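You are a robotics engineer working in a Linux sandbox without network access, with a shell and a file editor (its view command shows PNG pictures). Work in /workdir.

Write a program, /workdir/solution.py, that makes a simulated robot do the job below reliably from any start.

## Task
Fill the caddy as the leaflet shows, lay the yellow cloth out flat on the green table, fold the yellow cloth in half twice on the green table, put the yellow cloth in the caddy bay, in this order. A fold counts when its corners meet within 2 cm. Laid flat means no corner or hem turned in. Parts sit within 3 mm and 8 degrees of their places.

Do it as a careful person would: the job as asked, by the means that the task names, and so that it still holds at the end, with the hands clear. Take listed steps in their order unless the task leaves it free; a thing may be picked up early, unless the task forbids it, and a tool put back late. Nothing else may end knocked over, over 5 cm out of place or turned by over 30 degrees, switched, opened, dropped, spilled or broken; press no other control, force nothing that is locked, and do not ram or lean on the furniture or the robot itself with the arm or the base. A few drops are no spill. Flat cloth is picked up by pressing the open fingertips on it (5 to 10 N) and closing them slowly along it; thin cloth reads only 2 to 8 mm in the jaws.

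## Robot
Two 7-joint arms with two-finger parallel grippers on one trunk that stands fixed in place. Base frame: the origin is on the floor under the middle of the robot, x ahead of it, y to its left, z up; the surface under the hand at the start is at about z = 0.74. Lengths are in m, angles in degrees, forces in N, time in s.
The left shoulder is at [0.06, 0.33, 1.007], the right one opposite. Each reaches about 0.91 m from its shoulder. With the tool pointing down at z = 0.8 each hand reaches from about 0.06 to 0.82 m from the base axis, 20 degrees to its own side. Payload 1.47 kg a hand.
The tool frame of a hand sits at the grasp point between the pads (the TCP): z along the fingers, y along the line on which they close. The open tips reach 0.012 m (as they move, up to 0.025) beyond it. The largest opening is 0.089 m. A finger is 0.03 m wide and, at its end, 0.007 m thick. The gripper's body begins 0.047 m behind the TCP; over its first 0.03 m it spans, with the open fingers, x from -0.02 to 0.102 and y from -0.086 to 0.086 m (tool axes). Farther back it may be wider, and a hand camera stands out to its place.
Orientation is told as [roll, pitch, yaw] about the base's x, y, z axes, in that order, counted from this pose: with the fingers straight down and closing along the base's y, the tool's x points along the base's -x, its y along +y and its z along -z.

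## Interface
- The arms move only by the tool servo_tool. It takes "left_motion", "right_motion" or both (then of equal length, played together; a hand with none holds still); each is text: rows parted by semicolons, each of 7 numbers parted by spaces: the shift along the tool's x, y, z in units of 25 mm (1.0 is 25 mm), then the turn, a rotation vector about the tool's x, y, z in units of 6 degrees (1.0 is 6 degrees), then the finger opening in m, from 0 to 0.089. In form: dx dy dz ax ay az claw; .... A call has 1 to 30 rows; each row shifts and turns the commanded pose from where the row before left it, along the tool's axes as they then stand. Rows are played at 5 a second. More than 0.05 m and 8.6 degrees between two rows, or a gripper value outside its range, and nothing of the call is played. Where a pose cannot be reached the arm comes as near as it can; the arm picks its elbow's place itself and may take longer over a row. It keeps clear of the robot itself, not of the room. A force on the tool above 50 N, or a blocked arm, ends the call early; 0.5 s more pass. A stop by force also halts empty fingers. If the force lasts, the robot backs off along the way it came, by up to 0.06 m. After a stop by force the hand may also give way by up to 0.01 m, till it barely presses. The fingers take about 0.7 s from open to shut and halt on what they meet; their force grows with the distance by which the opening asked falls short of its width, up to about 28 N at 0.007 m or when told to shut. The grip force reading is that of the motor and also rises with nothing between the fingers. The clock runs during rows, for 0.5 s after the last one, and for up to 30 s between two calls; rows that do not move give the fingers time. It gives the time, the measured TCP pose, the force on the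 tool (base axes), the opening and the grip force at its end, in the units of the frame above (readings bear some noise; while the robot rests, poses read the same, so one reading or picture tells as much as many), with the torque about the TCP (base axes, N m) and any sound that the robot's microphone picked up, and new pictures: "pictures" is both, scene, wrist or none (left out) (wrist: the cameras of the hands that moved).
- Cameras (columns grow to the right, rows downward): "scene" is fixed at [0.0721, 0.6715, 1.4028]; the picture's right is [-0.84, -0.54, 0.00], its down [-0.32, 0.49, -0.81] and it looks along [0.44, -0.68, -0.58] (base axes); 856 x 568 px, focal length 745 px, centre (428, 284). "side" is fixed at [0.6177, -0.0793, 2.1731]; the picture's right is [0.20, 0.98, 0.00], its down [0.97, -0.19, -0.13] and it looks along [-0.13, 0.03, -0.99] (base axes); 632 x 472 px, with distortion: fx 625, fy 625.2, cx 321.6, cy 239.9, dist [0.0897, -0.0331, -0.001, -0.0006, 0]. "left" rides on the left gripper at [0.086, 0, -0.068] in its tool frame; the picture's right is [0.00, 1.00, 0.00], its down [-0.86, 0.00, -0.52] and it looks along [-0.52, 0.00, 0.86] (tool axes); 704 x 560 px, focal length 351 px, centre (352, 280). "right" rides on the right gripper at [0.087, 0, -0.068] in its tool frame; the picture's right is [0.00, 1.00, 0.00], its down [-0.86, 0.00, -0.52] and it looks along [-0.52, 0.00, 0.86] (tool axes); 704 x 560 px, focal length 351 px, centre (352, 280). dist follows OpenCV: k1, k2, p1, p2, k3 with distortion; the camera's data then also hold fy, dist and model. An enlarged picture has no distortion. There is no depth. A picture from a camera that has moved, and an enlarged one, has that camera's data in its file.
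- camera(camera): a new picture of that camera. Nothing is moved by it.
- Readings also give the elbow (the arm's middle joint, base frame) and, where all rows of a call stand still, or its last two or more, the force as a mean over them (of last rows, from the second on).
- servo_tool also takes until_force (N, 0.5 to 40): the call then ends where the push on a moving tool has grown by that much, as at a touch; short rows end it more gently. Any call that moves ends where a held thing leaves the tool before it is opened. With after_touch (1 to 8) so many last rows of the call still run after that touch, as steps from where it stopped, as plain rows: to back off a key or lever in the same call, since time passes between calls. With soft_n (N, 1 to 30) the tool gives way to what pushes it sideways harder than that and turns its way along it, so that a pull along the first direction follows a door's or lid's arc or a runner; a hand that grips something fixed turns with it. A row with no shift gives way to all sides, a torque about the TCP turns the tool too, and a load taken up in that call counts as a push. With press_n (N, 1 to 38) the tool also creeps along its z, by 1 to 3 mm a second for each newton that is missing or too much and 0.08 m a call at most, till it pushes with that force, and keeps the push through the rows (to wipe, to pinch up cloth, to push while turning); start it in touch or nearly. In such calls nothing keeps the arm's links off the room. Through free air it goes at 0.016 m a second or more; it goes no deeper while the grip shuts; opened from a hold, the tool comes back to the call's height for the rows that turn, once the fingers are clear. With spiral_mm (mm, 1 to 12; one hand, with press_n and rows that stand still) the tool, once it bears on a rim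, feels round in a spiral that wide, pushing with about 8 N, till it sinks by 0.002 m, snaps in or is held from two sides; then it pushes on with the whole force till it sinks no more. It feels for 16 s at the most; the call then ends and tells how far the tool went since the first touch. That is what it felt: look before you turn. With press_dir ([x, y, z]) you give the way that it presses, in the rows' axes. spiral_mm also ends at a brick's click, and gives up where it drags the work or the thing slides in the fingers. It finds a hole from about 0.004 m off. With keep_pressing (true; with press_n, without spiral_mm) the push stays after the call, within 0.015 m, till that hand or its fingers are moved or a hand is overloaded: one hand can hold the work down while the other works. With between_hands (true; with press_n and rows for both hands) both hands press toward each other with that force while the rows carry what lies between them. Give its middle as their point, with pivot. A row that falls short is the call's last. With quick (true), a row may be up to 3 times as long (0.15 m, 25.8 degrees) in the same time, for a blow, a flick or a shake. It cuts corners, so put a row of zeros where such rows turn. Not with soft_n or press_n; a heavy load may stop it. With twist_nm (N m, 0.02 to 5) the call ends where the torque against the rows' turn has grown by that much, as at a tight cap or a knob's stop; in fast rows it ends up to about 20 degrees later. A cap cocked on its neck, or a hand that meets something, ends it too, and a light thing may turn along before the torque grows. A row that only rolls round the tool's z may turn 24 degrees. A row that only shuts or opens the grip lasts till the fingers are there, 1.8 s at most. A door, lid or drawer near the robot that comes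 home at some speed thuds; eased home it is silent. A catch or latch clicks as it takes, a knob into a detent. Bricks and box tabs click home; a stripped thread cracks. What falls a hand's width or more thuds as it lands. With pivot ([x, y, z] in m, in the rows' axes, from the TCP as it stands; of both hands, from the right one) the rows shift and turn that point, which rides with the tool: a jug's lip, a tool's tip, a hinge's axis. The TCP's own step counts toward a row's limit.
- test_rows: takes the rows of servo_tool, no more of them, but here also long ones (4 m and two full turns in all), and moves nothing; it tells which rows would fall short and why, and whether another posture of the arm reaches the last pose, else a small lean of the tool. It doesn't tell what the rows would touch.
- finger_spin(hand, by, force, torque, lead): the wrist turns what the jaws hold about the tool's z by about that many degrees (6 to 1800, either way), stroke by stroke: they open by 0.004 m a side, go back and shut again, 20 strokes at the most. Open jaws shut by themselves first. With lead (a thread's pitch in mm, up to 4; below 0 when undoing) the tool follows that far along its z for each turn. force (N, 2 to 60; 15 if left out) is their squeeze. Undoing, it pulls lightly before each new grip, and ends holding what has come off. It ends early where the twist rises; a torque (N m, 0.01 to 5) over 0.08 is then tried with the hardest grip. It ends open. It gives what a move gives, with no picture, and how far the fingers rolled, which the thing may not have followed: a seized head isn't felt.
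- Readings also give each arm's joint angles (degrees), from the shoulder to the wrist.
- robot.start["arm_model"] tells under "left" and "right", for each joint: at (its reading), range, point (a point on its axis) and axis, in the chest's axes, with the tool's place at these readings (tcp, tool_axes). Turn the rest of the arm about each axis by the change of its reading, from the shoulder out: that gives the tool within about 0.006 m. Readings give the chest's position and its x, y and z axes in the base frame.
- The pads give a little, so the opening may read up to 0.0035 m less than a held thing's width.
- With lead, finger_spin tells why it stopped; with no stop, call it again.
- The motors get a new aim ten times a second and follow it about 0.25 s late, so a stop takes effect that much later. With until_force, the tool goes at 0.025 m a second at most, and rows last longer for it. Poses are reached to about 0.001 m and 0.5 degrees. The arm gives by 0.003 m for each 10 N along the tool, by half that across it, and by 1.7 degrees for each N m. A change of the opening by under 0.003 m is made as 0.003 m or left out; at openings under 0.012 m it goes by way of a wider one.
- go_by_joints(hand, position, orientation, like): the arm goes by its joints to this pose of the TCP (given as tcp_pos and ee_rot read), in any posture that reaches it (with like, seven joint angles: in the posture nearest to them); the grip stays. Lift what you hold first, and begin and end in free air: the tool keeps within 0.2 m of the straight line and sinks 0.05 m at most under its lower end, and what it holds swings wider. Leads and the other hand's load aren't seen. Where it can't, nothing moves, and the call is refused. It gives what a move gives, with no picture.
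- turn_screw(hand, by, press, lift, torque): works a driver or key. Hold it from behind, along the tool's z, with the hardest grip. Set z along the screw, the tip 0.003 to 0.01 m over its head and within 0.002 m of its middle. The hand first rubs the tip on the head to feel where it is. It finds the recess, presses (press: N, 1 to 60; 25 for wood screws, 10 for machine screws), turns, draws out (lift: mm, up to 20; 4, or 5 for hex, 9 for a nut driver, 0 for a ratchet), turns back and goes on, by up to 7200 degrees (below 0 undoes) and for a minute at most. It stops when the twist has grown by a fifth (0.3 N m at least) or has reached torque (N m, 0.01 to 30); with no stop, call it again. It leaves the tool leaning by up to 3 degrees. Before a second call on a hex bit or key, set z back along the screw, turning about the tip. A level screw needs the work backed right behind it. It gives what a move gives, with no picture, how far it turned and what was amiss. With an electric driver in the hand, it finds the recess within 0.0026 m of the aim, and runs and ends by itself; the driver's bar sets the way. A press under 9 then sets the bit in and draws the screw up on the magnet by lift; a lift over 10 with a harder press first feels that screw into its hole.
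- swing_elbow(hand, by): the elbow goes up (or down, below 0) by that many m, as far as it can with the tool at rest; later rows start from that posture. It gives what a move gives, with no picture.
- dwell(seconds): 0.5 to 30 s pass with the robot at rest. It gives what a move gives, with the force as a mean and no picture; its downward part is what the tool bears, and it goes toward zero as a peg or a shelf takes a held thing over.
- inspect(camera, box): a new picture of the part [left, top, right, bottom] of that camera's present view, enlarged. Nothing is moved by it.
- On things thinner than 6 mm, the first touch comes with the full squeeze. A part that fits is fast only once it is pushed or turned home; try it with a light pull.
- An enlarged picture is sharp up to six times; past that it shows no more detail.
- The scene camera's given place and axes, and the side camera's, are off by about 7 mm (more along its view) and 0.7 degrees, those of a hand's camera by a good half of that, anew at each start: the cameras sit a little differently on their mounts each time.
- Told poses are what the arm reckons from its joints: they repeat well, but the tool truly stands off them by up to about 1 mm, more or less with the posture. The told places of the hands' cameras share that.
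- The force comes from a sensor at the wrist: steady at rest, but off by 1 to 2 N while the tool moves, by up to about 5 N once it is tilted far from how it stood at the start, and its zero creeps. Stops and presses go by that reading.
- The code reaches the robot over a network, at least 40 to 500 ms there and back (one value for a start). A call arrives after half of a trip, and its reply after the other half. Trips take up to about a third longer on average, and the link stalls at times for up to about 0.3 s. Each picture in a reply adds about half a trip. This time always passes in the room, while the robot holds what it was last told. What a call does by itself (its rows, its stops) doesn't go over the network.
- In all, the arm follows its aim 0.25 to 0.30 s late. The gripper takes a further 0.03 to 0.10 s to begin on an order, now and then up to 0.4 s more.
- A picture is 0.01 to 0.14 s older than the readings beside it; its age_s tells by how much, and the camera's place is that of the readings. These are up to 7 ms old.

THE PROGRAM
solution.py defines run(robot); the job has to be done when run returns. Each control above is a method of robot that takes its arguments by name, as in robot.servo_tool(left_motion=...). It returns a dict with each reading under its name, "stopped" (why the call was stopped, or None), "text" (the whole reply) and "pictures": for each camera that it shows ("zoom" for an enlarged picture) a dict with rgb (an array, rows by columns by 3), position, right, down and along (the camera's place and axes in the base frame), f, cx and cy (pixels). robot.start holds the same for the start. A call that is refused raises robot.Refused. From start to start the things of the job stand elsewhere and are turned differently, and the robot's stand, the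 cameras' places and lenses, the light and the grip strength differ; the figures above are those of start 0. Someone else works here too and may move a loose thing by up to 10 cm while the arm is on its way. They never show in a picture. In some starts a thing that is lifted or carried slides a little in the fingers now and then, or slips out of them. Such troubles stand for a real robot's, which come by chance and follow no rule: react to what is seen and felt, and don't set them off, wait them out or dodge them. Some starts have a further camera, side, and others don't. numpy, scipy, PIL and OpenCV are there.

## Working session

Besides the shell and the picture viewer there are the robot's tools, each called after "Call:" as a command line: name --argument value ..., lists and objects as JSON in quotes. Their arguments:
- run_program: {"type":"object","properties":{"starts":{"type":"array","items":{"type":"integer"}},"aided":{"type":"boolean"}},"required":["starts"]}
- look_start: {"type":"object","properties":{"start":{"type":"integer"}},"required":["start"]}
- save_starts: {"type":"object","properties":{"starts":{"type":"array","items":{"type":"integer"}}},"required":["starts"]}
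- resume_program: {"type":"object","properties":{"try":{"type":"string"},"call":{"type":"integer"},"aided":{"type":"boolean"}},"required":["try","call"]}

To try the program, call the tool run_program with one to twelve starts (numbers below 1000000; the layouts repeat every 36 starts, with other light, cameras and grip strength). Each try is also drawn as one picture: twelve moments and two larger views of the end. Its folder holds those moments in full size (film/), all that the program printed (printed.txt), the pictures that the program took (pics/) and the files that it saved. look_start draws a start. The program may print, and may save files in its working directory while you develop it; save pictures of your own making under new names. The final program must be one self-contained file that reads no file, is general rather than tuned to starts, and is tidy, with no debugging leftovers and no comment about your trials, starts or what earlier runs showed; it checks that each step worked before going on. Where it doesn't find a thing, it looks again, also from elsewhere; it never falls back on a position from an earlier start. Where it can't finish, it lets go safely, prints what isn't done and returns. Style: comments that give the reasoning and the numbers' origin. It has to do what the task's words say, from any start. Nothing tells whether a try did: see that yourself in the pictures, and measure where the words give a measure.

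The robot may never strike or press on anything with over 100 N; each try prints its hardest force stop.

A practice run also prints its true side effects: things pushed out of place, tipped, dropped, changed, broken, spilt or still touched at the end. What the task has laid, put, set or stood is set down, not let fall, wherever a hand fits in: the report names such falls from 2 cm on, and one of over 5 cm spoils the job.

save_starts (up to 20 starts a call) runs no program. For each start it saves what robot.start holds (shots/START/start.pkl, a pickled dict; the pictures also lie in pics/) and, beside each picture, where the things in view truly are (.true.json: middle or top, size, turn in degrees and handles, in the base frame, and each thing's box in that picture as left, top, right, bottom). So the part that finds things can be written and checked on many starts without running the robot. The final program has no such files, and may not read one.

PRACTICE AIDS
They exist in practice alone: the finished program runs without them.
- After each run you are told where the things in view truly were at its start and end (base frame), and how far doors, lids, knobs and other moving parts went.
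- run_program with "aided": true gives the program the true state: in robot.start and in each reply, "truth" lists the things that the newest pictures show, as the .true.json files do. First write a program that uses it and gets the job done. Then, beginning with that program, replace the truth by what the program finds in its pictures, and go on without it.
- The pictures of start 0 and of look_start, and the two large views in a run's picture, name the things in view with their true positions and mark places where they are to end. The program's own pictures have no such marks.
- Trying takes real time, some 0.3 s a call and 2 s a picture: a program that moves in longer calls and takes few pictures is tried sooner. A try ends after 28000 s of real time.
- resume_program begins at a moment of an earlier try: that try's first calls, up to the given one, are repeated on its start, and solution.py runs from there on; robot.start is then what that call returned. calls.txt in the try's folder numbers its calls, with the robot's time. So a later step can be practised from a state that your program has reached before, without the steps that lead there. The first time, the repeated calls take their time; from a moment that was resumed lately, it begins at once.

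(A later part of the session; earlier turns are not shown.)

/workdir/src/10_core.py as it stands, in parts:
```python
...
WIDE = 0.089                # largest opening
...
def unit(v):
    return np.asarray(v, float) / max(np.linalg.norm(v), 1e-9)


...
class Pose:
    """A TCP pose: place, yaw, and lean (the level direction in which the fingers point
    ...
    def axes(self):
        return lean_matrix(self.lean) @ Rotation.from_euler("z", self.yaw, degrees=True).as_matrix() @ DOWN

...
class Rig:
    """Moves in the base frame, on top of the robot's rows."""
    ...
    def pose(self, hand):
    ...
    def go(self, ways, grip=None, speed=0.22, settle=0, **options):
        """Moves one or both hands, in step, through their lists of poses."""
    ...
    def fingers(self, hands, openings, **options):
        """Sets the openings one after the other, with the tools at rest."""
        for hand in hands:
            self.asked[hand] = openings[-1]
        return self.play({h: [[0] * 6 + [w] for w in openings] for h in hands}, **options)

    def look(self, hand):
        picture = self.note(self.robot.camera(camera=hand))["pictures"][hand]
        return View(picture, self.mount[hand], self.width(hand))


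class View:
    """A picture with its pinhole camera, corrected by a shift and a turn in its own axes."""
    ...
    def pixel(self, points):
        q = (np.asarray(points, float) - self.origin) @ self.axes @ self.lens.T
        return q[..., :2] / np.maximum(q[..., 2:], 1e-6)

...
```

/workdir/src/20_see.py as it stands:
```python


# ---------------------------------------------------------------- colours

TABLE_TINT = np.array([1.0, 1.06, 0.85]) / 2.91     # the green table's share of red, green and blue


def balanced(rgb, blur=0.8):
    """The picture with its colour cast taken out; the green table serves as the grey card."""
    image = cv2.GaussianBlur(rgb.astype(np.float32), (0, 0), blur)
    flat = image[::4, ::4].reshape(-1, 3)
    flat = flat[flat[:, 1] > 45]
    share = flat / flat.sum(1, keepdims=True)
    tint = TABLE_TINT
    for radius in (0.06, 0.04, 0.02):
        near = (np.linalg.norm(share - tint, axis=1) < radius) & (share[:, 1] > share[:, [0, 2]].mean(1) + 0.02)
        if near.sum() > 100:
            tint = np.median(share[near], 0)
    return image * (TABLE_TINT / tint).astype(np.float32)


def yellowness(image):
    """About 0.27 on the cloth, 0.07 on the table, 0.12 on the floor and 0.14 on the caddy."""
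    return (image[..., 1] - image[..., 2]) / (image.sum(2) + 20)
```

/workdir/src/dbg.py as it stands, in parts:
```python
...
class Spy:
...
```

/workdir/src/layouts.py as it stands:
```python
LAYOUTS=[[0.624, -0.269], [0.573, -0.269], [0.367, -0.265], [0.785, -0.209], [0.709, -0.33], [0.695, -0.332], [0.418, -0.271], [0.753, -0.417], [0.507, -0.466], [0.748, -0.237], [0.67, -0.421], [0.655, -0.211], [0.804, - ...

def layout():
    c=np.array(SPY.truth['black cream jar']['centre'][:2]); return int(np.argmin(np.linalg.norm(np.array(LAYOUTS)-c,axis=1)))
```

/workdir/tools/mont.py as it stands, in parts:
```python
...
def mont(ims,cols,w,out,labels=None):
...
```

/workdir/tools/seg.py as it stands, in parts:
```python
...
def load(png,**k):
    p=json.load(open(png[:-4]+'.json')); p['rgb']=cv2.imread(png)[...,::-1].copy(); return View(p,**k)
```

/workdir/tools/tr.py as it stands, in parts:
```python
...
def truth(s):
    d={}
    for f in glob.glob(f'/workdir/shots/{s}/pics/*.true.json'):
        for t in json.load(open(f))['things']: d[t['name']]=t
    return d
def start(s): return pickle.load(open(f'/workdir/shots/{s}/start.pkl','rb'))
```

```bash
cd /workdir && cat exp1.py; cat tools/*.py tools/last.sh
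```

```text
class Outline:
    def __init__(s,view,corner,size):
        s.corner=np.array(corner); im=balanced(view.rgb)
        s.yel=view.from_above(yellowness(im),corner,size,TABLE+0.002); s.rgb=view.from_above(view.rgb,corner,size,TABLE+0.002)
        n,lab,st,_=cv2.connectedComponentsWithStats(cv2.morphologyEx((s.yel>0.17).astype(np.uint8),cv2.MORPH_CLOSE,np.ones((3,3))))
        k=max(range(1,n),key=lambda i:(s.yel[lab==i]>0.23).sum())
        c=max(cv2.findContours((lab==k).astype(np.uint8),cv2.RETR_EXTERNAL,cv2.CHAIN_APPROX_NONE)[0],key=len)
        s.area=cv2.contourArea(c)*1e-6
        p=c[:,0,::-1]*0.001+s.corner
        from scipy.ndimage import gaussian_filter1d
        p=gaussian_filter1d(p,1.0,axis=0,mode='wrap')
        d=np.r_[0,np.cumsum(np.linalg.norm(np.diff(np.vstack([p,p[:1]]),axis=0),axis=1))]
        t=np.arange(0,d[-1],0.001); p=np.column_stack([np.interp(t,d[:-1],p[:,i]) for i in(0,1)])
        if np.sum(p[:,0]*np.roll(p[:,1],-1)-p[:,1]*np.roll(p[:,0],-1))<0: p=p[::-1]
        s.p=p; s.centre=p.mean(0); s.N=len(p)
        a=np.roll(p,15,0)-p; b=np.roll(p,-15,0)-p
        s.ang=np.degrees(np.arctan2(b[:,0]*a[:,1]-b[:,1]*a[:,0],(a*b).sum(1)))%360
        s.vs=[i for i in range(s.N) if s.ang[i]<145 and s.ang[i]<=s.ang[np.arange(i-12,i+13)%s.N].min()]
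    def dirs(s,i,n=30):
        return unit(s.p[(i+n)%s.N]-s.p[(i+5)%s.N]),unit(s.p[(i-n)%s.N]-s.p[(i-5)%s.N])
    def show(s,name,marks=()):
        im=np.clip(s.rgb*1.3,0,255).astype(np.uint8); px=lambda q:tuple(int(v) for v in((np.array(q[:2])-s.corner)*1000)[::-1])
        for i in s.vs: cv2.circle(im,px(s.p[i]),2,(0,0,255),-1)
        tc,op=cloth_truth()
        if tc is not None:
            for q in tc: cv2.circle(im,px(q),6,(255,0,0),1)
            cv2.putText(im,'%.2f A%.4f'%(op,s.area),(5,500),0,0.9,(255,255,255),2)
        for m in marks:
            c,u=m[:2]; v=np.array([-u[1],u[0]])
            for sg in(-1,1): cv2.line(im,px(c+sg*u*OPEN/2-v*0.015),px(c+sg*u*OPEN/2+v*0.015),(255,0,255),2)
        save(name,im); log(name,'area',s.area,'truth',op,tc.tolist() if tc is not None else None)

OPEN=0.036; L=0.29
def pick_yaw(hand,xy,u,near):
    return min(yaw_choices(hand,xy,heading(u)-90),key=lambda y:abs(y-near))
def pinch(rig,poses):
    hands=list(poses)
    rig.go({h:[p.at(max(TABLE+0.11,min(rig.pose(h).p[2],TABLE+0.16))),p.at(TABLE+0.06)] for h,p in poses.items()},grip=OPEN)
    rig.go({h:p.at(TABLE+TIP+0.002) for h,p in poses.items()},speed=0.06)
    v=VAR%4
    for h in hands:
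        if v==0: rig.fingers([h],[OPEN,OPEN,0.028,0.02,0.012,0.0,0.0],press_n=7)
        if v==1:
            rig.fingers([h],[OPEN,OPEN,0.028,0.02,0.012,0.005],press_n=7); rig.go({h:poses[h].at(TABLE+TIP+0.008)},speed=0.05); rig.fingers([h],[0.0,0.0])
        if v==2: rig.fingers([h],[OPEN,OPEN,OPEN,0.0,0.0],press_n=7)
        if v==3: rig.fingers([h],[OPEN,OPEN,0.028,0.02,0.012,0.0,0.0],press_n=4)
    st=rig.go({h:p.at(TABLE+0.06) for h,p in poses.items()},speed=0.08)
    log('PINCH',v,[(h,rig.width(h),rig.now[h+'_grasp_force']) for h in hands],st,cloth_truth()[0].tolist())
    print('P',[(h[0],rig.width(h),rig.now[h+'_grasp_force']) for h in hands],end=' ')
    if st or min(rig.width(h) for h in hands)<0.0007: raise Trouble('lost')
def release(rig,hands):
    rig.fingers(hands,[0.02,0.04])
    rig.go({h:rig.pose(h).shifted([0,0,0.07]) for h in hands},speed=0.12)
def survey(rig,C):
    cam=np.array([C[0]-0.02,C[1]+0.36]); yaw=rig.pose('left').yaw; yaw=np.clip(yaw,45,270)
    ax=Pose(cam,0,yaw).axes; lean=ax[:2,0]*27
    p=Pose(cam,0,yaw,lean); off=p.axes@np.array([0.086,0,-0.068])
    # camera shifted so that the cloth lies clear of the fingers
    xy=cam-ax[:2,0]*0.06-off[:2]
    rig.go({'left':[rig.pose('left').at(max(rig.pose('left').p[2],0.9)),Pose(xy,TABLE+0.36,yaw,lean)]},grip=WIDE,settle=1)
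    return Outline(rig.look('left'),C+[-0.26,0.08],(0.52,0.64))
def lay(rig,C,d,yl,yr,limit):
    front=C[0]-0.2; xs=max(front-0.03,0.25); xe=front+L+0.015; y0=C[1]+0.185; top=TABLE+TIP+0.33
    def both(x,z,d): return {'right':reaching('right',(x,y0),z,yr),'left':reaching('left',(x,y0+d),z,yl)}
    def path(pts,d): 
        w=[both(x,z,d) for x,z in pts]; return {h:[q[h] for q in w] for h in('left','right')}
    pl,pr=rig.pose('left'),rig.pose('right')
    d0=np.linalg.norm(pl.p-pr.p); d=min(d,max(d0,0.2))
    up={'left':pl.at(0.92),'right':pr.at(0.92)}; m=both(xs+0.08,top,d)
    st=rig.go({h:[up[h],m[h]] for h in up})
    if st: raise Trouble(st)
    st=rig.go({'left':reaching('left',(xs+0.08,y0+limit),top,yl)},speed=0.025,until_force=3)
    d=rig.pose('left').p[1]-y0-(0.008 if st else 0); log('STRETCH',d0,d,st); print('S %.3f %.3f'%(d0,d),end=' ')
    rig.go(path([(xs+0.08,top)],d)); save('hang',rig.note(rig.robot.camera(camera='scene'))['pictures']['scene']['rgb'])
    st=rig.go(path([(xs,top),(xs,top-0.06),(xs+0.05,top-0.12),(xe-0.08,TABLE+0.07),(xe-0.02,TABLE+0.035),(xe,TABLE+TIP+0.006)],d),speed=0.15)
    if st: raise Trouble(st)
def edge_grasp(o,i,e):
    """corner i, hem direction e: fingers close across that hem"""
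    a,b=o.dirs(i); n=np.array([-e[1],e[0]]); n*=np.sign(n@(a+b))
    return o.p[i]+e*0.018+n*(OPEN/2-0.003),n
def run(robot):
    global SPY,VAR
    SPY=robot=Spy(robot); rig=Rig(robot); VAR=layout(); C=np.array(SPY.truth['wooden caddy']['centre'][:2])
    try:
        rig.go({'right':reaching('right',C+[-0.15,-0.02],1.0,-60)})
        o=survey(rig,C)
        i=np.argmax(np.linalg.norm(o.p-o.centre,axis=1)); u=unit(o.centre-o.p[i]); g=o.p[i]+u*(OPEN/2-0.003); o.show('crumple',[(g,u)])
        pinch(rig,{'left':Pose(g,0,pick_yaw('left',g,u,110))})
        tip=C+[-0.09,0.17]; e=unit([0.12,1]); yaw=min(yaw_choices('left',tip+0.45*e,heading(e)-90),key=lambda y:abs(y-rig.pose('left').yaw))
        rig.go({'left':[rig.pose('left').at(0.9),reaching('left',tip-0.04*e,1.2,yaw),reaching('left',tip-0.02*e,1.17,yaw),reaching('left',tip+0.12*e,1.09,yaw),reaching('left',tip+0.42*e,TABLE+TIP+0.01,yaw)]},speed=0.2)
        release(rig,['left'])
        o=survey(rig,C); A=tip+0.42*e
        i=np.argmax(np.linalg.norm(o.p-A,axis=1)); u=unit(sum(o.dirs(i))); gr=o.p[i]+u*(OPEN/2-0.003)
        ax=unit(A-o.p[i]); n=np.array([-ax[1],ax[0]])
        j=max((np.argmax(o.p@n),np.argmin(o.p@n)),key=lambda j:np.linalg.norm(o.p[j]-o.p[i]))
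        ul=unit(sum(o.dirs(j))); gl=o.p[j]+ul*(OPEN/2-0.003); o.show('kite',[(gr,u),(gl,ul)])
        pinch(rig,{'right':Pose(gr,0,pick_yaw('right',gr,u,-90))})
        rig.go({'right':rig.pose('right').at(TABLE+TIP+0.01)})
        rig.go({'right':Pose(rig.pose('right').p,TABLE+TIP+0.015,rig.pose('right').yaw,(0,30))})
        pinch(rig,{'left':Pose(gl,0,pick_yaw('left',gl,ul,200))})
        yr=-90
        for rnd in range(2):
            yl=min((90,270),key=lambda y:abs(y-rig.pose('left').yaw))
            lay(rig,C,0.4,yl,yr,0.39)
            release(rig,['left'])
            o=survey(rig,C); A=rig.pose('right').p[:2]
            r=np.linalg.norm(o.p-A,axis=1); phi=np.array([heading(q-A)%360 for q in o.p])
            cand=[k for k in o.vs if r[k]>0.2]; j=max(cand,key=lambda k:phi[k])
            gl,ul=edge_grasp(o,j,unit(A-o.p[j])); o.show('laid',[(gl,ul)]); print('open',cloth_truth()[1])
            if cloth_truth()[1]>0.85 or rnd==1: break
            pinch(rig,{'left':Pose(gl,0,pick_yaw('left',gl,ul,180))})
        release(rig,['right']); rig.go({'right':reaching('right',C+[-0.15,0.0],0.98,-90)})
        o=survey(rig,C)
        i=np.argmin(o.p@[1,1]); j=np.argmin(o.p@[1,-1]); e=unit(o.p[j]-o.p[i])
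        gr,ur=edge_grasp(o,i,e); gl,ul=edge_grasp(o,j,-e); o.show('free',[(gr,ur),(gl,ul)]); print('open',cloth_truth()[1])
        pinch(rig,{'left':Pose(gl,0,pick_yaw('left',gl,ul,rig.pose('left').yaw)),'right':Pose(gr,0,pick_yaw('right',gr,ur,-90))})
        lay(rig,C,0.4,min((90,270),key=lambda y:abs(y-rig.pose('left').yaw)),-90,0.30)
        release(rig,['left','right']); rig.go({'right':reaching('right',C+[-0.15,0.0],0.98,-90)})
        o=survey(rig,C); o.show('second'); print('open',cloth_truth()[1])
    except Trouble as t: print('TROUBLE',t)
import sys,cv2,numpy as np
def mont(ims,cols,w,out,labels=None):
    t=[]
    for i,im in enumerate(ims):
        if isinstance(im,str): lab=im; im=cv2.imread(im)
        else: lab=str(i)
        if labels: lab=labels[i]
        h=int(im.shape[0]*w/im.shape[1]); im=cv2.resize(im,(w,h),interpolation=cv2.INTER_AREA if w<im.shape[1] else cv2.INTER_CUBIC)
        cv2.putText(im,lab[-32:],(3,14),0,0.45,(0,255,255),1); t.append(im)
    H=max(i.shape[0] for i in t)
    t=[np.pad(i,((0,H-i.shape[0]),(0,0),(0,0))) for i in t]
    while len(t)%cols: t.append(np.zeros_like(t[0]))
    cv2.imwrite(out,np.vstack([np.hstack(t[i:i+cols]) for i in range(0,len(t),cols)]))
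if __name__=='__main__':
    mont(sys.argv[4:],int(sys.argv[2]),int(sys.argv[3]),sys.argv[1])
import sys,json,glob,time; sys.path.insert(0,'/workdir/tools')
for f in sorted(glob.glob('/workdir/src/[1-8]*.py')): exec(open(f).read())
from mont import mont
from tr import *
np.set_printoptions(precision=4,suppress=True,linewidth=170)
def load(png,**k):
    p=json.load(open(png[:-4]+'.json')); p['rgb']=cv2.imread(png)[...,::-1].copy(); return View(p,**k)
import json,glob,pickle
def truth(s):
    d={}
    for f in glob.glob(f'/workdir/shots/{s}/pics/*.true.json'):
        for t in json.load(open(f))['things']: d[t['name']]=t
    return d
def start(s): return pickle.load(open(f'/workdir/shots/{s}/start.pkl','rb'))
#!/bin/bash
# directories of the last run_program call
n=$(ls /workdir/runs | tail -1 | cut -d_ -f1); ls -dv /workdir/runs/${1:-$n}_*
```

View /workdir/start0/pics/000_scene.png

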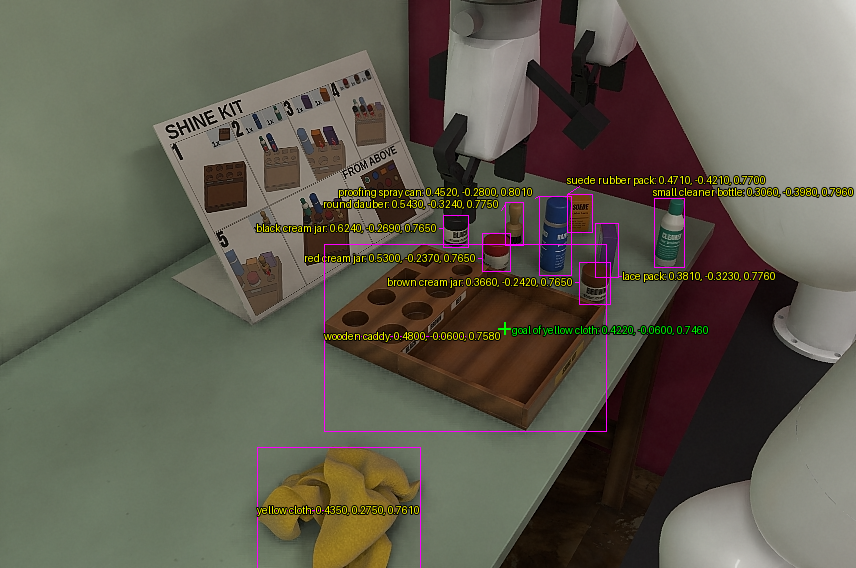

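View /workdir/start0/pics/000_right.png

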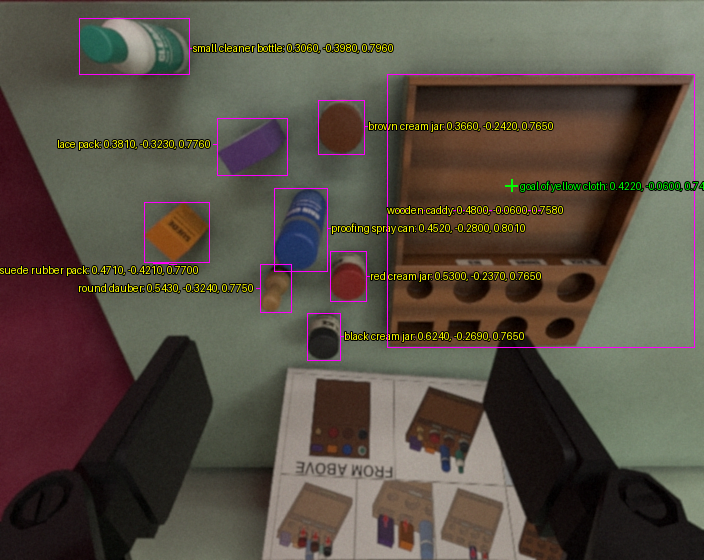

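```bash
cd /workdir && ls runs; ls shots/0 shots/0/pics; cat shots/0/pics/*right*.true.json | head -c 3000
```

```text
003_start0
004_start0
005_start1
005_start10
005_start12
005_start2
005_start4
005_start6
005_start7
005_start8
006_start0
006_start10
006_start11
006_start12
006_start13
006_start17
006_start19
006_start6
shots/0:
pics
start.pkl

shots/0/pics:
000_left.json
000_left.png
000_left.true.json
000_right.json
000_right.png
000_right.true.json
000_scene.json
000_scene.png
000_scene.true.json
000_side.json
000_side.png
000_side.true.json
{"time_s": 0.0, "things": [{"name": "black cream jar", "centre": [0.624, -0.269, 0.765], "size": [0.041, 0.041, 0.05], "yaw": 148.0, "tilt": 0, "foot_top_z": [0.74, 0.79], "box": [307, 313, 340, 360]}, {"name": "brown cream jar", "centre": [0.366, -0.242, 0.765], "size": [0.041, 0.041, 0.05], "yaw": 126.0, "tilt": 0, "foot_top_z": [0.74, 0.79], "box": [318, 100, 364, 154]}, {"name": "red cream jar", "centre": [0.53, -0.237, 0.765], "size": [0.041, 0.041, 0.05], "yaw": -140.0, "tilt": 0, "foot_top_z": [0.74, 0.79], "box": [330, 251, 366, 301]}, {"name": "round dauber", "centre": [0.543, -0.324, 0.775], "size": [0.029, 0.029, 0.07], "yaw": -176.0, "tilt": 0, "foot_top_z": [0.74, 0.81], "box": [260, 264, 291, 312]}, {"name": "small cleaner bottle", "centre": [0.306, -0.398, 0.796], "size": [0.034, 0.034, 0.112], "yaw": -63.0, "tilt": 0, "foot_top_z": [0.74, 0.852], "box": [79, 18, 189, 74]}, {"name": "proofing spray can", "centre": [0.452, -0.28, 0.801], "size": [0.038, 0.038, 0.122], "yaw": -170.0, "tilt": 0, "foot_top_z": [0.74, 0.862], "box": [274, 188, 327, 271]}, {"name": "suede rubber pack", "centre": [0.471, -0.421, 0.77], "size": [0.038, 0.026, 0.06], "yaw": 37.0, "tilt": 0, "foot_top_z": [0.74, 0.8], "box": [144, 202, 209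, 262]}, {"name": "lace pack", "centre": [0.381, -0.323, 0.776], "size": [0.044, 0.022, 0.072], "yaw": -64.0, "tilt": 0, "foot_top_z": [0.74, 0.812], "box": [217, 118, 287, 175]}, {"name": "yellow cloth", "centre": [0.435, 0.275, 0.761], "corners": [[0.489, 0.199, 0.741], [0.502, 0.338, 0.75], [0.344, 0.357, 0.741], [0.386, 0.203, 0.751]], "top_z": 0.801, "own_corners": [[0.502, 0.338, 0.75], [0.496, 0.23, 0.741], [0.489, 0.199, 0.741], [0.344, 0.357, 0.741]], "lies_open": 0.23}, {"name": "green table", "top": [0.62, 0.08, 0.74], "size": [1.28, 0.68], "yaw": -90.0}, {"name": "caddy bay", "top": [0.422, -0.06, 0.746], "size": [0.232, 0.18], "yaw": -90.0}, {"name": "wooden caddy", "centre": [0.48, -0.06, 0.758], "size": [0.246, 0.309, 0.036], "yaw": -90.0, "tilt": 0, "foot_top_z": [0.74, 0.776], "box": [387, 74, 694, 347]}]}
```

```bash
cd /workdir && cat > exp2.py <<'EOF'

def zoom(robot,cam,view,p,r):
    c=view.pixel(p); s=r*view.lens[0,0]/np.linalg.norm(np.array(p)-view.origin)
    H,W=view.rgb.shape[:2]
    box=[int(max(0,c[0]-s)),int(max(0,c[1]-s)),int(min(W,c[0]+s)),int(min(H,c[1]+s))]
    return robot.inspect(camera=cam,box=box)
def run(robot):
    global SPY
    SPY=robot=Spy(robot); rig=Rig(robot); C=np.array(SPY.truth['wooden caddy']['centre'][:2])
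    sc=View(robot.start['pictures']['scene'])
    rig.go({'left':Pose((0.35,0.55),1.0,90),'right':Pose((0.40,-0.05),1.05,-57)})
    for w in (0.089,0.055,0.041,0.022,0.0):
        rig.fingers(['right'],[w,w,w]); zoom(robot,'scene',sc,rig.pose('right').p+[0,0,0.06],0.13)
    rig.go({'right':Pose((0.40,-0.05),1.05,-147)},grip=0.041)
    zoom(robot,'scene',sc,rig.pose('right').p+[0,0,0.08],0.16)
    rig.go({'right':Pose((0.40,-0.05),1.1,-147)},grip=WIDE)
    for n in ('black cream jar','round dauber','small cleaner bottle','proofing spray can','suede rubber pack','lace pack'):
        zoom(robot,'scene',sc,SPY.truth[n]['centre'],0.08)
    L=SPY.truth['leaflet']['centre'] if 'leaflet' in SPY.truth else [C[0]+0.3,C[1],0.87]
    zoom(robot,'scene',sc,L,0.24)
    rig.go({'right':Pose((0.50,C[1]),1.0,-5,(30,0))},settle=1)
    rig.look('right')
EOF
cat src/10_core.py src/20_see.py src/30_caddy.py src/dbg.py src/layouts.py exp2.py > solution.py
```

```text
(no output)
```

Call:
run_program --starts '[0]' --aided true

```text
start 0: the program ran to its end; ended at 27 s after 23 calls; force stops 0; side effects: none; picture: runs/007_start0/film.png
truly, at the start (base frame, m): black cream jar middle [0.624, -0.269, 0.765], turned 148.0 degrees; brown cream jar middle [0.366, -0.242, 0.765], turned 126.0 degrees; red cream jar middle [0.53, -0.237, 0.765], turned -140.0 degrees; round dauber middle [0.543, -0.324, 0.775], turned -176.0 degrees; small cleaner bottle middle [0.306, -0.398, 0.796], turned -63.0 degrees; proofing spray can middle [0.452, -0.28, 0.801], turned -170.0 degrees; suede rubber pack middle [0.471, -0.421, 0.77], turned 37.0 degrees; lace pack middle [0.381, -0.323, 0.776], turned -64.0 degrees; yellow cloth middle [0.435, 0.275, 0.761], its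 own corners [[0.502, 0.338, 0.75], [0.496, 0.23, 0.741], [0.489, 0.199, 0.741], [0.344, 0.357, 0.741]], 23% lying open; green table top [0.62, 0.08, 0.74], turned -90.0 degrees; caddy bay top [0.422, -0.06, 0.746], turned -90.0 degrees; wooden caddy middle [0.48, -0.06, 0.758], turned -90.0 degrees
truly, at the end (base frame, m): black cream jar middle [0.624, -0.269, 0.765], turned 148.0 degrees; brown cream jar middle [0.366, -0.242, 0.765], turned 126.0 degrees; red cream jar middle [0.53, -0.237, 0.765], turned -140.0 degrees; round dauber middle [0.543, -0.324, 0.775], turned -176.0 degrees; small cleaner bottle middle [0.306, -0.398, 0.796], turned -63.0 degrees; proofing spray can middle [0.452, -0.28, 0.801], turned -170.0 degrees; suede rubber pack middle [0.471, -0.421, 0.77], turned 37.0 degrees; lace pack middle [0.381, -0.323, 0.776], turned -64.0 degrees; yellow cloth middle [0.435, 0.275, 0.761], its own corners [[0.502, 0.338, 0.75], [0.496, 0.23, 0.741], [0.489, 0.199, 0.741], [0.344, 0.357, 0.741]], 23% lying open; green table top [0.62, 0.08, 0.74], turned -90.0 degrees; caddy bay top [0.422, -0.06, 0.746], turned -90.0 degrees; wooden caddy middle [0.48, -0.06, 0.758], turned -90.0 degrees; leaflet middle [0.82, -0.129, 0.873], turned -96.0 degrees
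```

```bash
cd /workdir && ls runs/007_start0/pics | grep png; python3 tools/mont.py v/a.png 3 520 $(ls runs/007_start0/pics/*zoom*.png | head -12)
```

```text
000_left.png
000_right.png
000_scene.png
000_side.png
004_zoom.png
006_zoom.png
008_zoom.png
011_zoom.png
013_zoom.png
016_zoom.png
018_zoom.png
019_zoom.png
020_zoom.png
021_zoom.png
022_zoom.png
023_zoom.png
024_zoom.png
027_right.png
```

View /workdir/v/a.png

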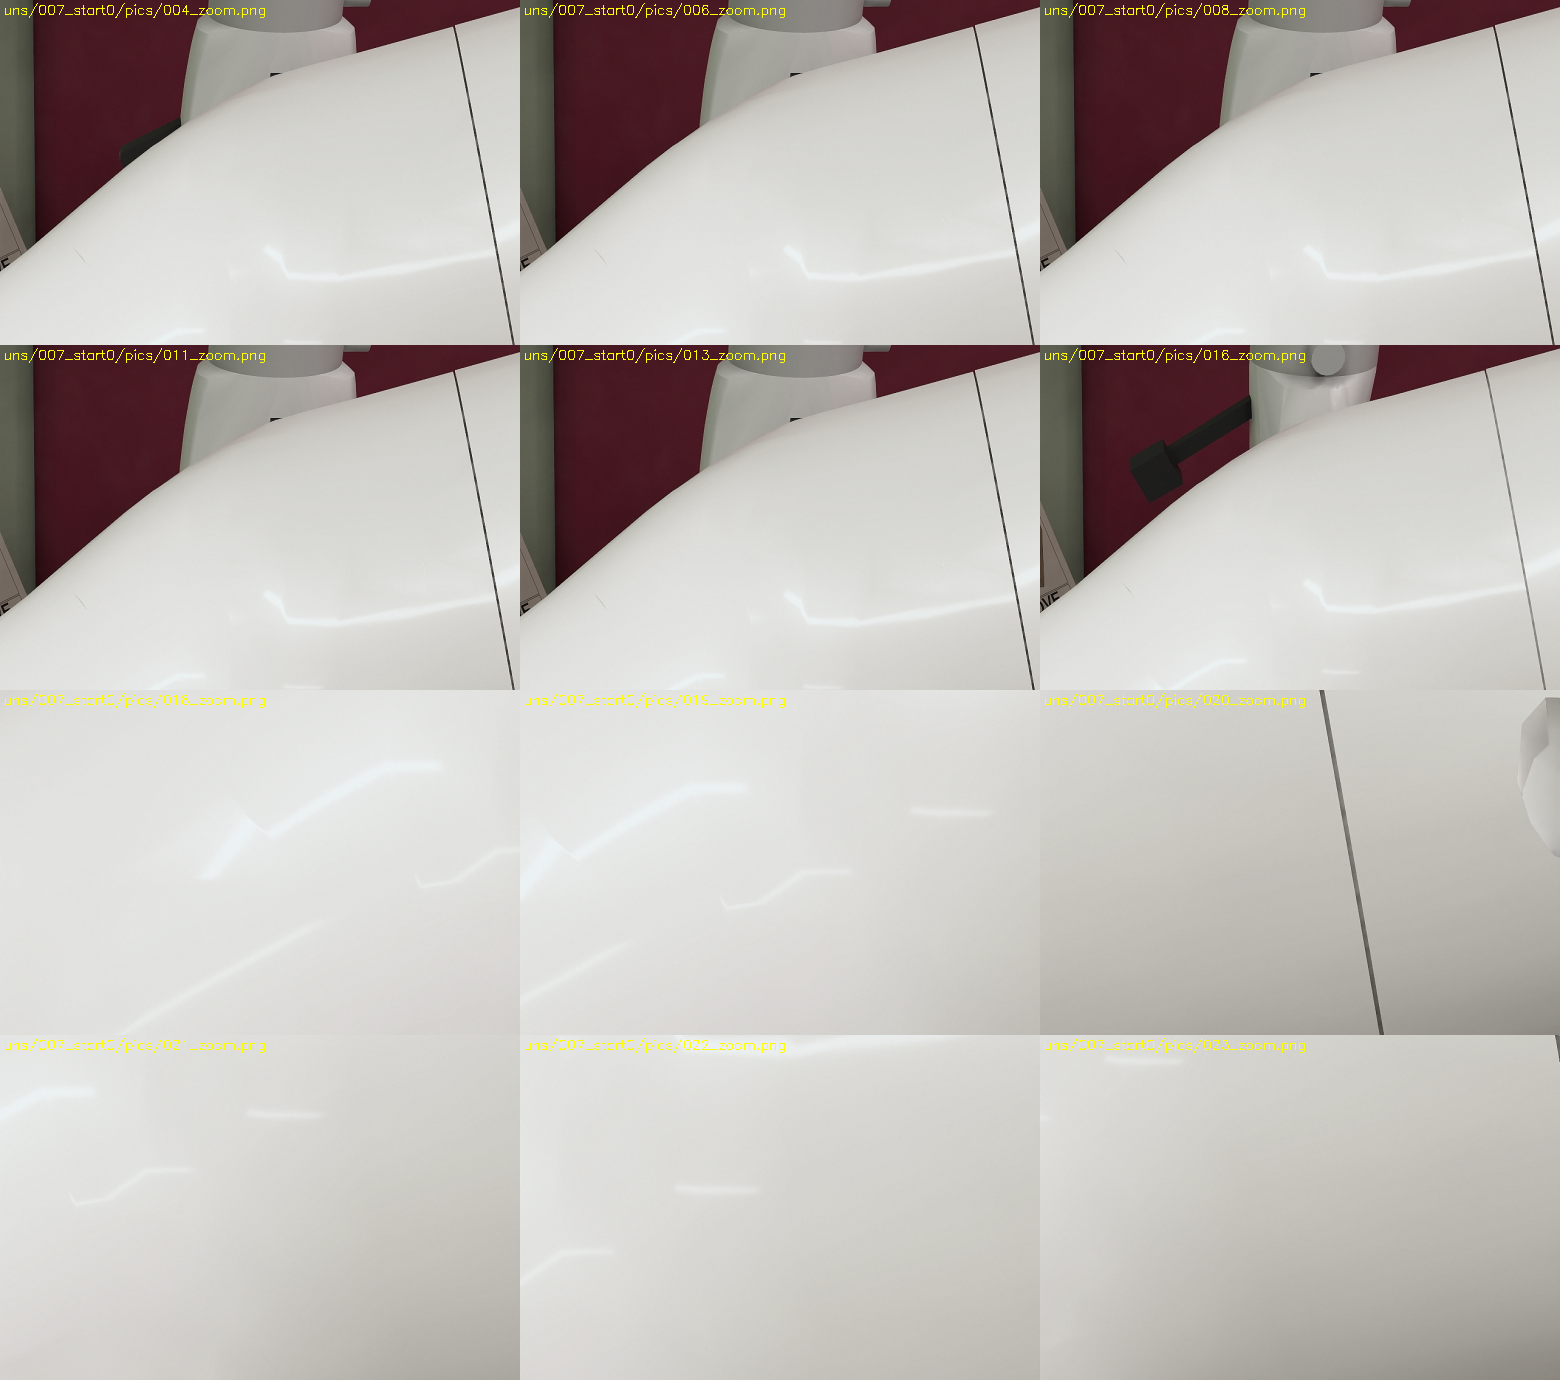

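```bash
cd /workdir && cat > exp2.py <<'EOF'

def zoom(robot,cam,view,p,r):
    c=view.pixel(p); s=r*view.lens[0,0]/np.linalg.norm(np.array(p)-view.origin)
    H,W=view.rgb.shape[:2]
    box=[int(max(0,c[0]-s)),int(max(0,c[1]-s)),int(min(W,c[0]+s)),int(min(H,c[1]+s))]
    return robot.inspect(camera=cam,box=box)
def run(robot):
    global SPY
    SPY=robot=Spy(robot); rig=Rig(robot); C=np.array(SPY.truth['wooden caddy']['centre'][:2])
    sc=View(robot.start['pictures']['scene'])
    for n in ('black cream jar','round dauber','small cleaner bottle','proofing spray can','suede rubber pack','lace pack'):
        zoom(robot,'scene',sc,SPY.truth[n]['centre'],0.07)
    rig.go({'left':Pose((0.40,0.12),0.95,123,(-13,20))})
    for w in (0.089,0.055,0.041,0.022,0.0):
        rig.fingers(['left'],[w,w,w]); zoom(robot,'scene',sc,rig.pose('left').p+[0,0,0.05],0.11)
    rig.go({'left':Pose((0.40,0.12),0.95,33,(-13,20))},grip=0.041)
    zoom(robot,'scene',sc,rig.pose('left').p+[0,0,0.08],0.16)
EOF
cat src/10_core.py src/20_see.py src/30_caddy.py src/dbg.py src/layouts.py exp2.py > solution.py
```

```text
(no output)
```

Call:
run_program --starts '[0]' --aided true

```text
start 0: the program ran to its end; ended at 20 s after 19 calls; force stops 0; side effects: none; picture: runs/008_start0/film.png
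truly, at the start (base frame, m): black cream jar middle [0.624, -0.269, 0.765], turned 148.0 degrees; brown cream jar middle [0.366, -0.242, 0.765], turned 126.0 degrees; red cream jar middle [0.53, -0.237, 0.765], turned -140.0 degrees; round dauber middle [0.543, -0.324, 0.775], turned -176.0 degrees; small cleaner bottle middle [0.306, -0.398, 0.796], turned -63.0 degrees; proofing spray can middle [0.452, -0.28, 0.801], turned -170.0 degrees; suede rubber pack middle [0.471, -0.421, 0.77], turned 37.0 degrees; lace pack middle [0.381, -0.323, 0.776], turned -64.0 degrees; yellow cloth middle [0.435, 0.275, 0.761], its own corners [[0.502, 0.338, 0.75], [0.496, 0.23, 0.741], [0.489, 0.199, 0.741], [0.344, 0.357, 0.741]], 23% lying open; green table top [0.62, 0.08, 0.74], turned -90.0 degrees; caddy bay top [0.422, -0.06, 0.746], turned -90.0 degrees; wooden caddy middle [0.48, -0.06, 0.758], turned -90.0 degrees
truly, at the end (base frame, m): black cream jar middle [0.624, -0.269, 0.765], turned 148.0 degrees; brown cream jar middle [0.366, -0.242, 0.765], turned 126.0 degrees; red cream jar middle [0.53, -0.237, 0.765], turned -140.0 degrees; round dauber middle [0.543, -0.324, 0.775], turned -176.0 degrees; small cleaner bottle middle [0.306, -0.398, 0.796], turned -63.0 degrees; proofing spray can middle [0.452, -0.28, 0.801], turned -170.0 degrees; suede rubber pack middle [0.471, -0.421, 0.77], turned 37.0 degrees; lace pack middle [0.381, -0.323, 0.776], turned -64.0 degrees; yellow cloth middle [0.435, 0.275, 0.761], its own corners [[0.502, 0.338, 0.75], [0.496, 0.23, 0.741], [0.489, 0.199, 0.741], [0.344, 0.357, 0.741]], 23% lying open; green table top [0.62, 0.08, 0.74], turned -90.0 degrees; caddy bay top [0.422, -0.06, 0.746], turned -90.0 degrees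; wooden caddy middle [0.48, -0.06, 0.758], turned -90.0 degrees
```

```bash
cd /workdir && python3 tools/mont.py v/a.png 3 520 $(ls runs/008_start0/pics/*zoom*.png | head -12)
```

```text
(no output)
```

View /workdir/v/a.png

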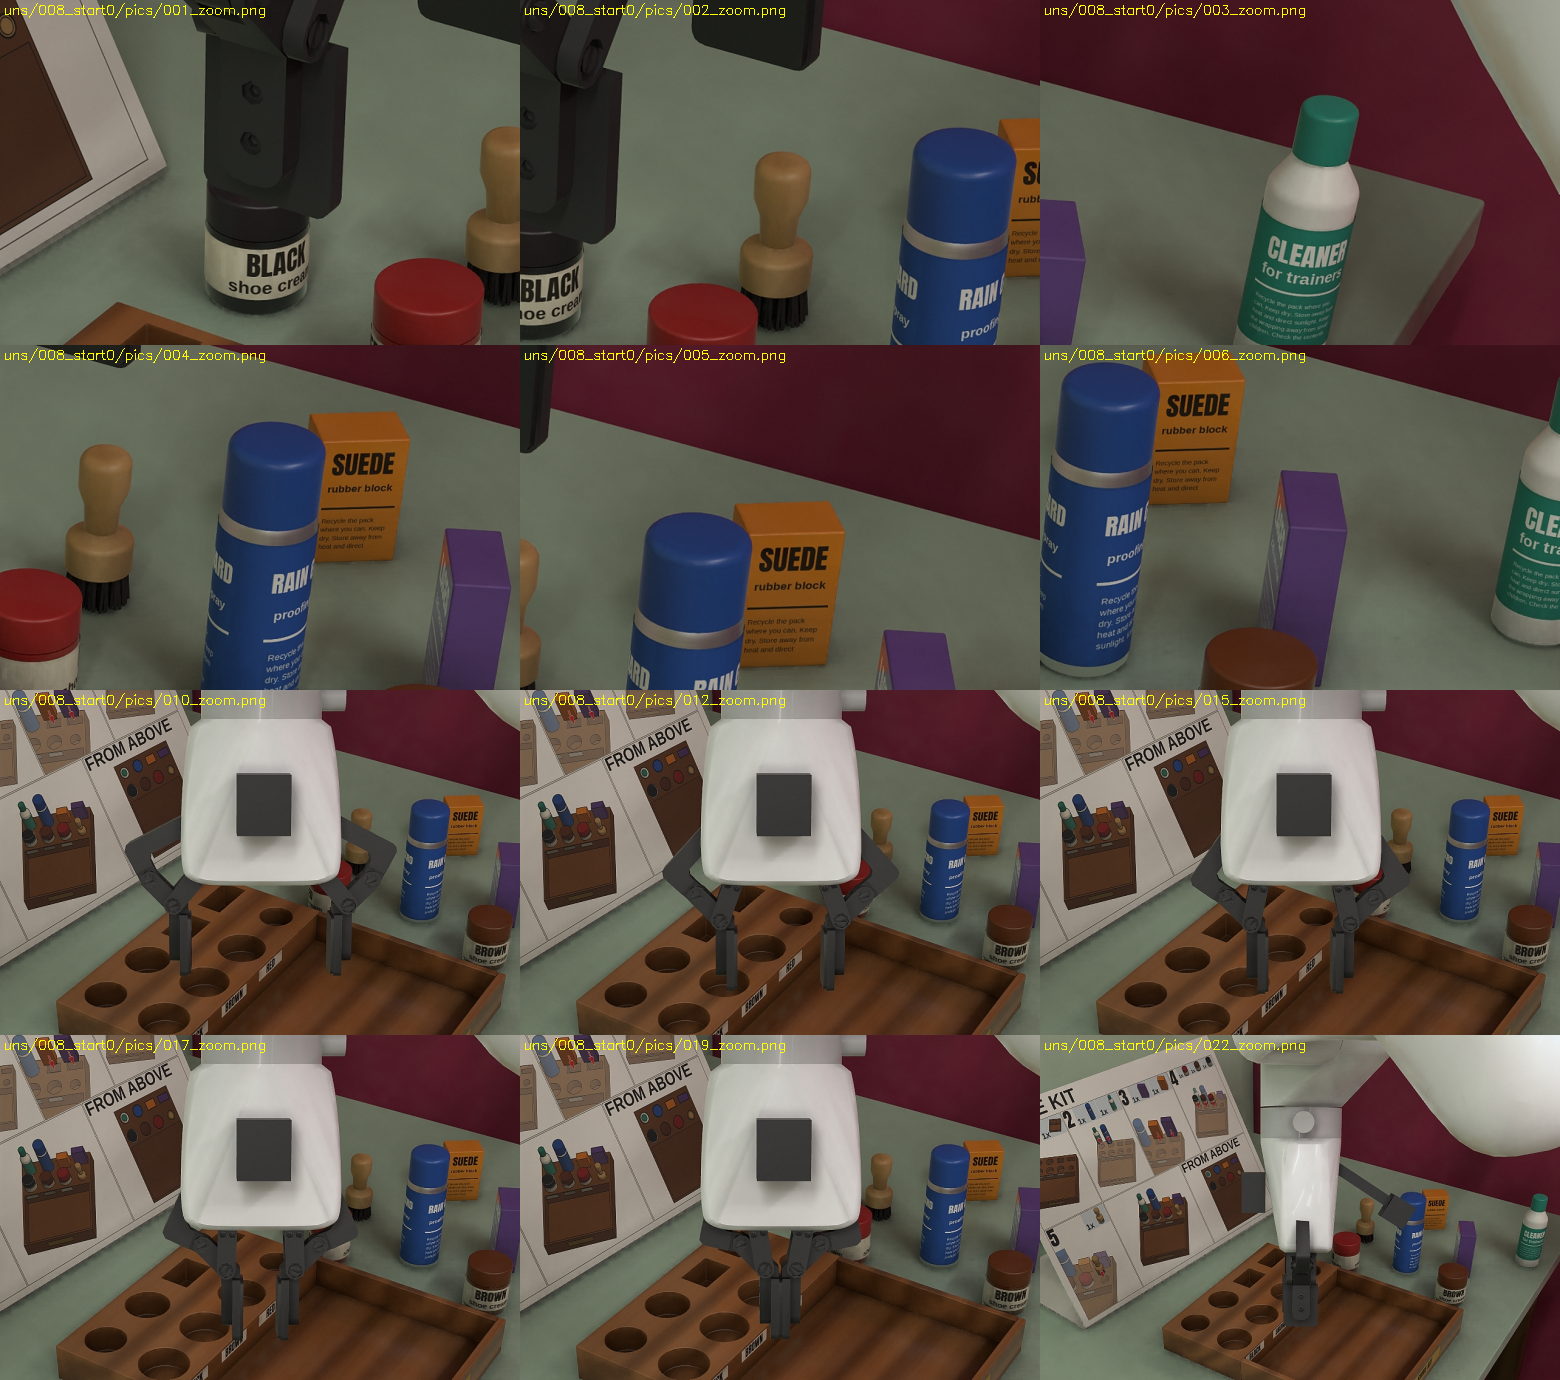

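View /workdir/runs/007_start0/pics/027_right.png

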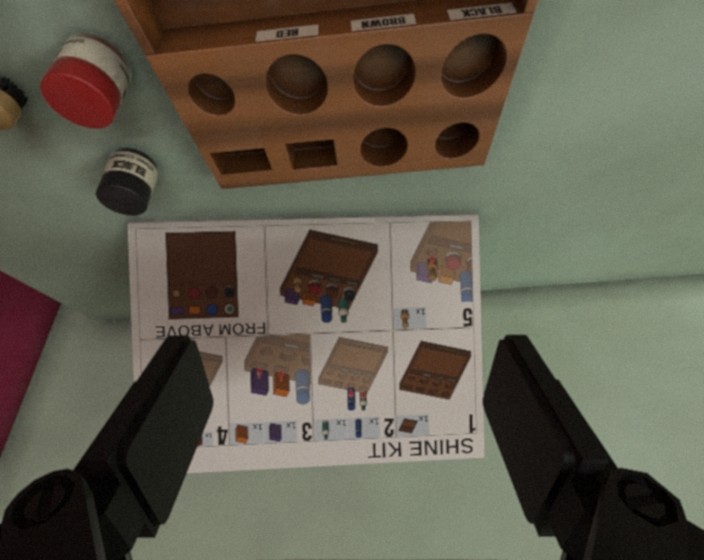

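```bash
cd /workdir && cat > /tmp/m.py <<'EOF'
exec(open('/workdir/tools/seg.py').read())
def plane(view,o,u,v,ur,vr,step=0.00025):
    U,V=np.meshgrid(np.arange(*ur,step),np.arange(*vr,step))
    px=view.pixel(o+U[...,None]*u+V[...,None]*v).astype(np.float32)
    im=np.clip(cv2.remap(view.rgb,px[...,0],px[...,1],cv2.INTER_LINEAR)[...,::-1]*1.5,0,255).astype(np.uint8).copy()
    for a in np.arange(np.ceil(ur[0]*100),ur[1]*100):
        x=int((a/100-ur[0])/step); cv2.line(im,(x,0),(x,im.shape[0]),(0,255,255) if a==0 else (140,140,0),1); cv2.putText(im,'%d'%a,(x,30),0,0.4,(0,255,255),1)
    for a in np.arange(np.ceil(vr[0]*100),vr[1]*100):
        y=int((a/100-vr[0])/step); cv2.line(im,(0,y),(im.shape[1],y),(0,255,255) if a==0 else (140,140,0),1); cv2.putText(im,'%d'%a,(0,y),0,0.4,(0,255,255),1)
    return im
R='runs/008_start0/pics/'
p=Pose((0.40,0.12),0.95,123,(-13,20)); ims=[]
for n in ('010','015','017'):
    ims.append(plane(load(R+n+'_zoom.png'),p.p,p.axes[:,1],p.axes[:,2],(-0.09,0.09),(-0.14,0.04),0.00035))
p=Pose((0.40,0.12),0.95,33,(-13,20))
ims.append(plane(load(R+'022_zoom.png'),p.p,p.axes[:,0],p.axes[:,2],(-0.07,0.11),(-0.15,0.04),0.00035))
mont(ims,2,514,'v/a.png')
EOF
python3 /tmp/m.py; tail -3 runs/008_start0/log.txt
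```

```text
  #17 15.9 inspec camera=scene box=[344, 128, 560, 344]
  #18 19.4 servo_  l n12 p[0.3995, 0.1202, 0.95] r[23.8, -0.2, 33.1] F[0.1, -0.2, 0.3] w0.0415 g0 j7=-108
  #19 19.4 inspec camera=scene box=[292, 50, 614, 372]
```

View /workdir/v/a.png

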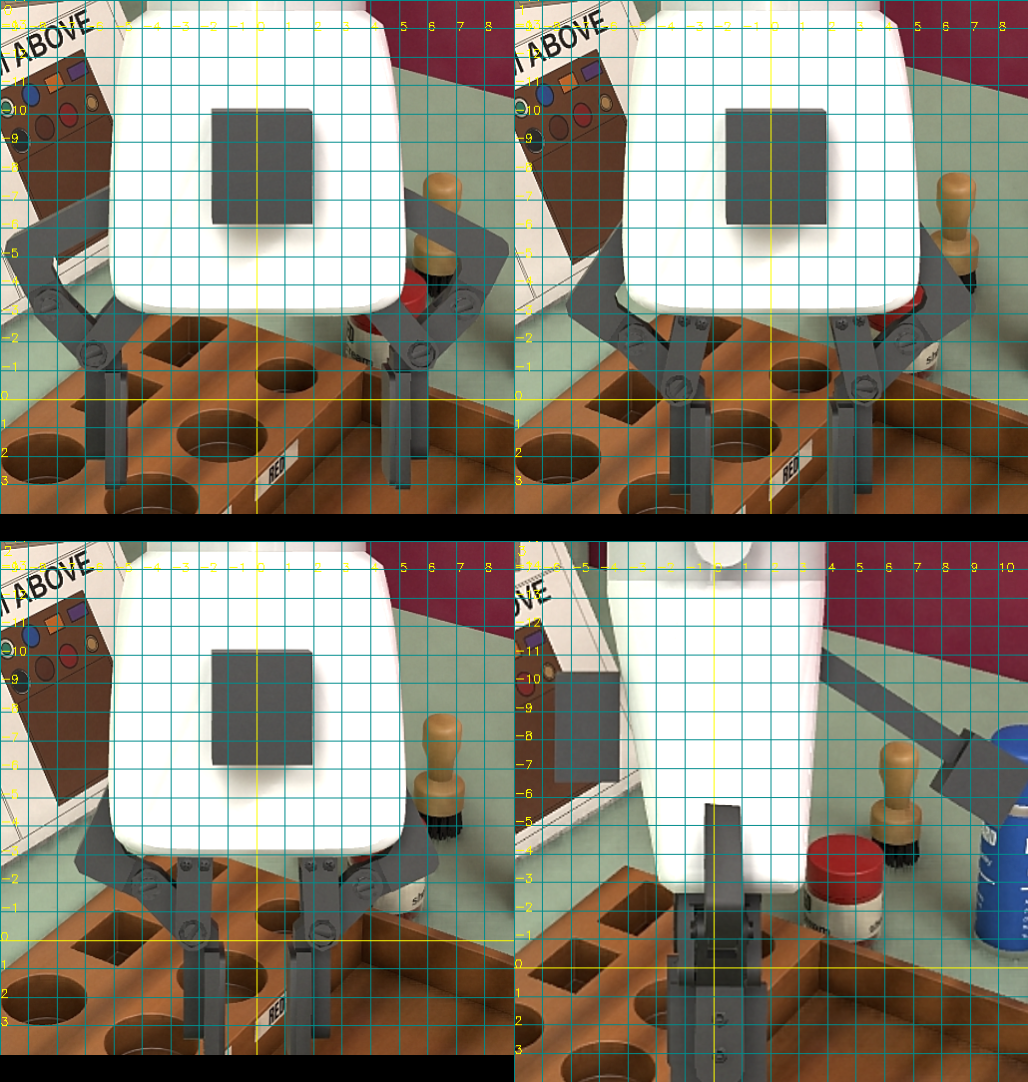

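```bash
cd /workdir && cat > /tmp/m2.py <<'EOF'
src=open('/tmp/m.py').read().split("R='runs")[0]; exec(src)
R='runs/008_start0/pics/'; T=truth(0); ims=[]
for n,k in (('001','black cream jar'),('002','round dauber'),('003','small cleaner bottle'),('004','proofing spray can')):
    v=load(R+n+'_zoom.png'); c=np.array(T[k]['centre']); d=unit((c-v.origin)*[1,1,0]); u=np.array([d[1],-d[0],0])
    ims.append(plane(v,np.array([c[0],c[1],0.74]),u,np.array([0,0,-1.0]),(-0.04,0.04),(-0.14,0.03),0.00025))
mont(ims,4,320,'v/a.png')
EOF
python3 /tmp/m2.py
python3 - <<'EOF'
import cv2,numpy as np
a=cv2.imread('/workdir/v/a.png'); b=cv2.imread('/workdir/runs/008_start0/pics/022_zoom.png')[40:500,0:430]
b=cv2.resize(b,None,fx=1.47,fy=1.47,interpolation=cv2.INTER_CUBIC); b=np.pad(b,((0,a.shape[0]-b.shape[0]),(0,0),(0,0)))
cv2.imwrite('/workdir/v/a.png',np.hstack([a,b]))
EOF
```

```text
(no output)
```

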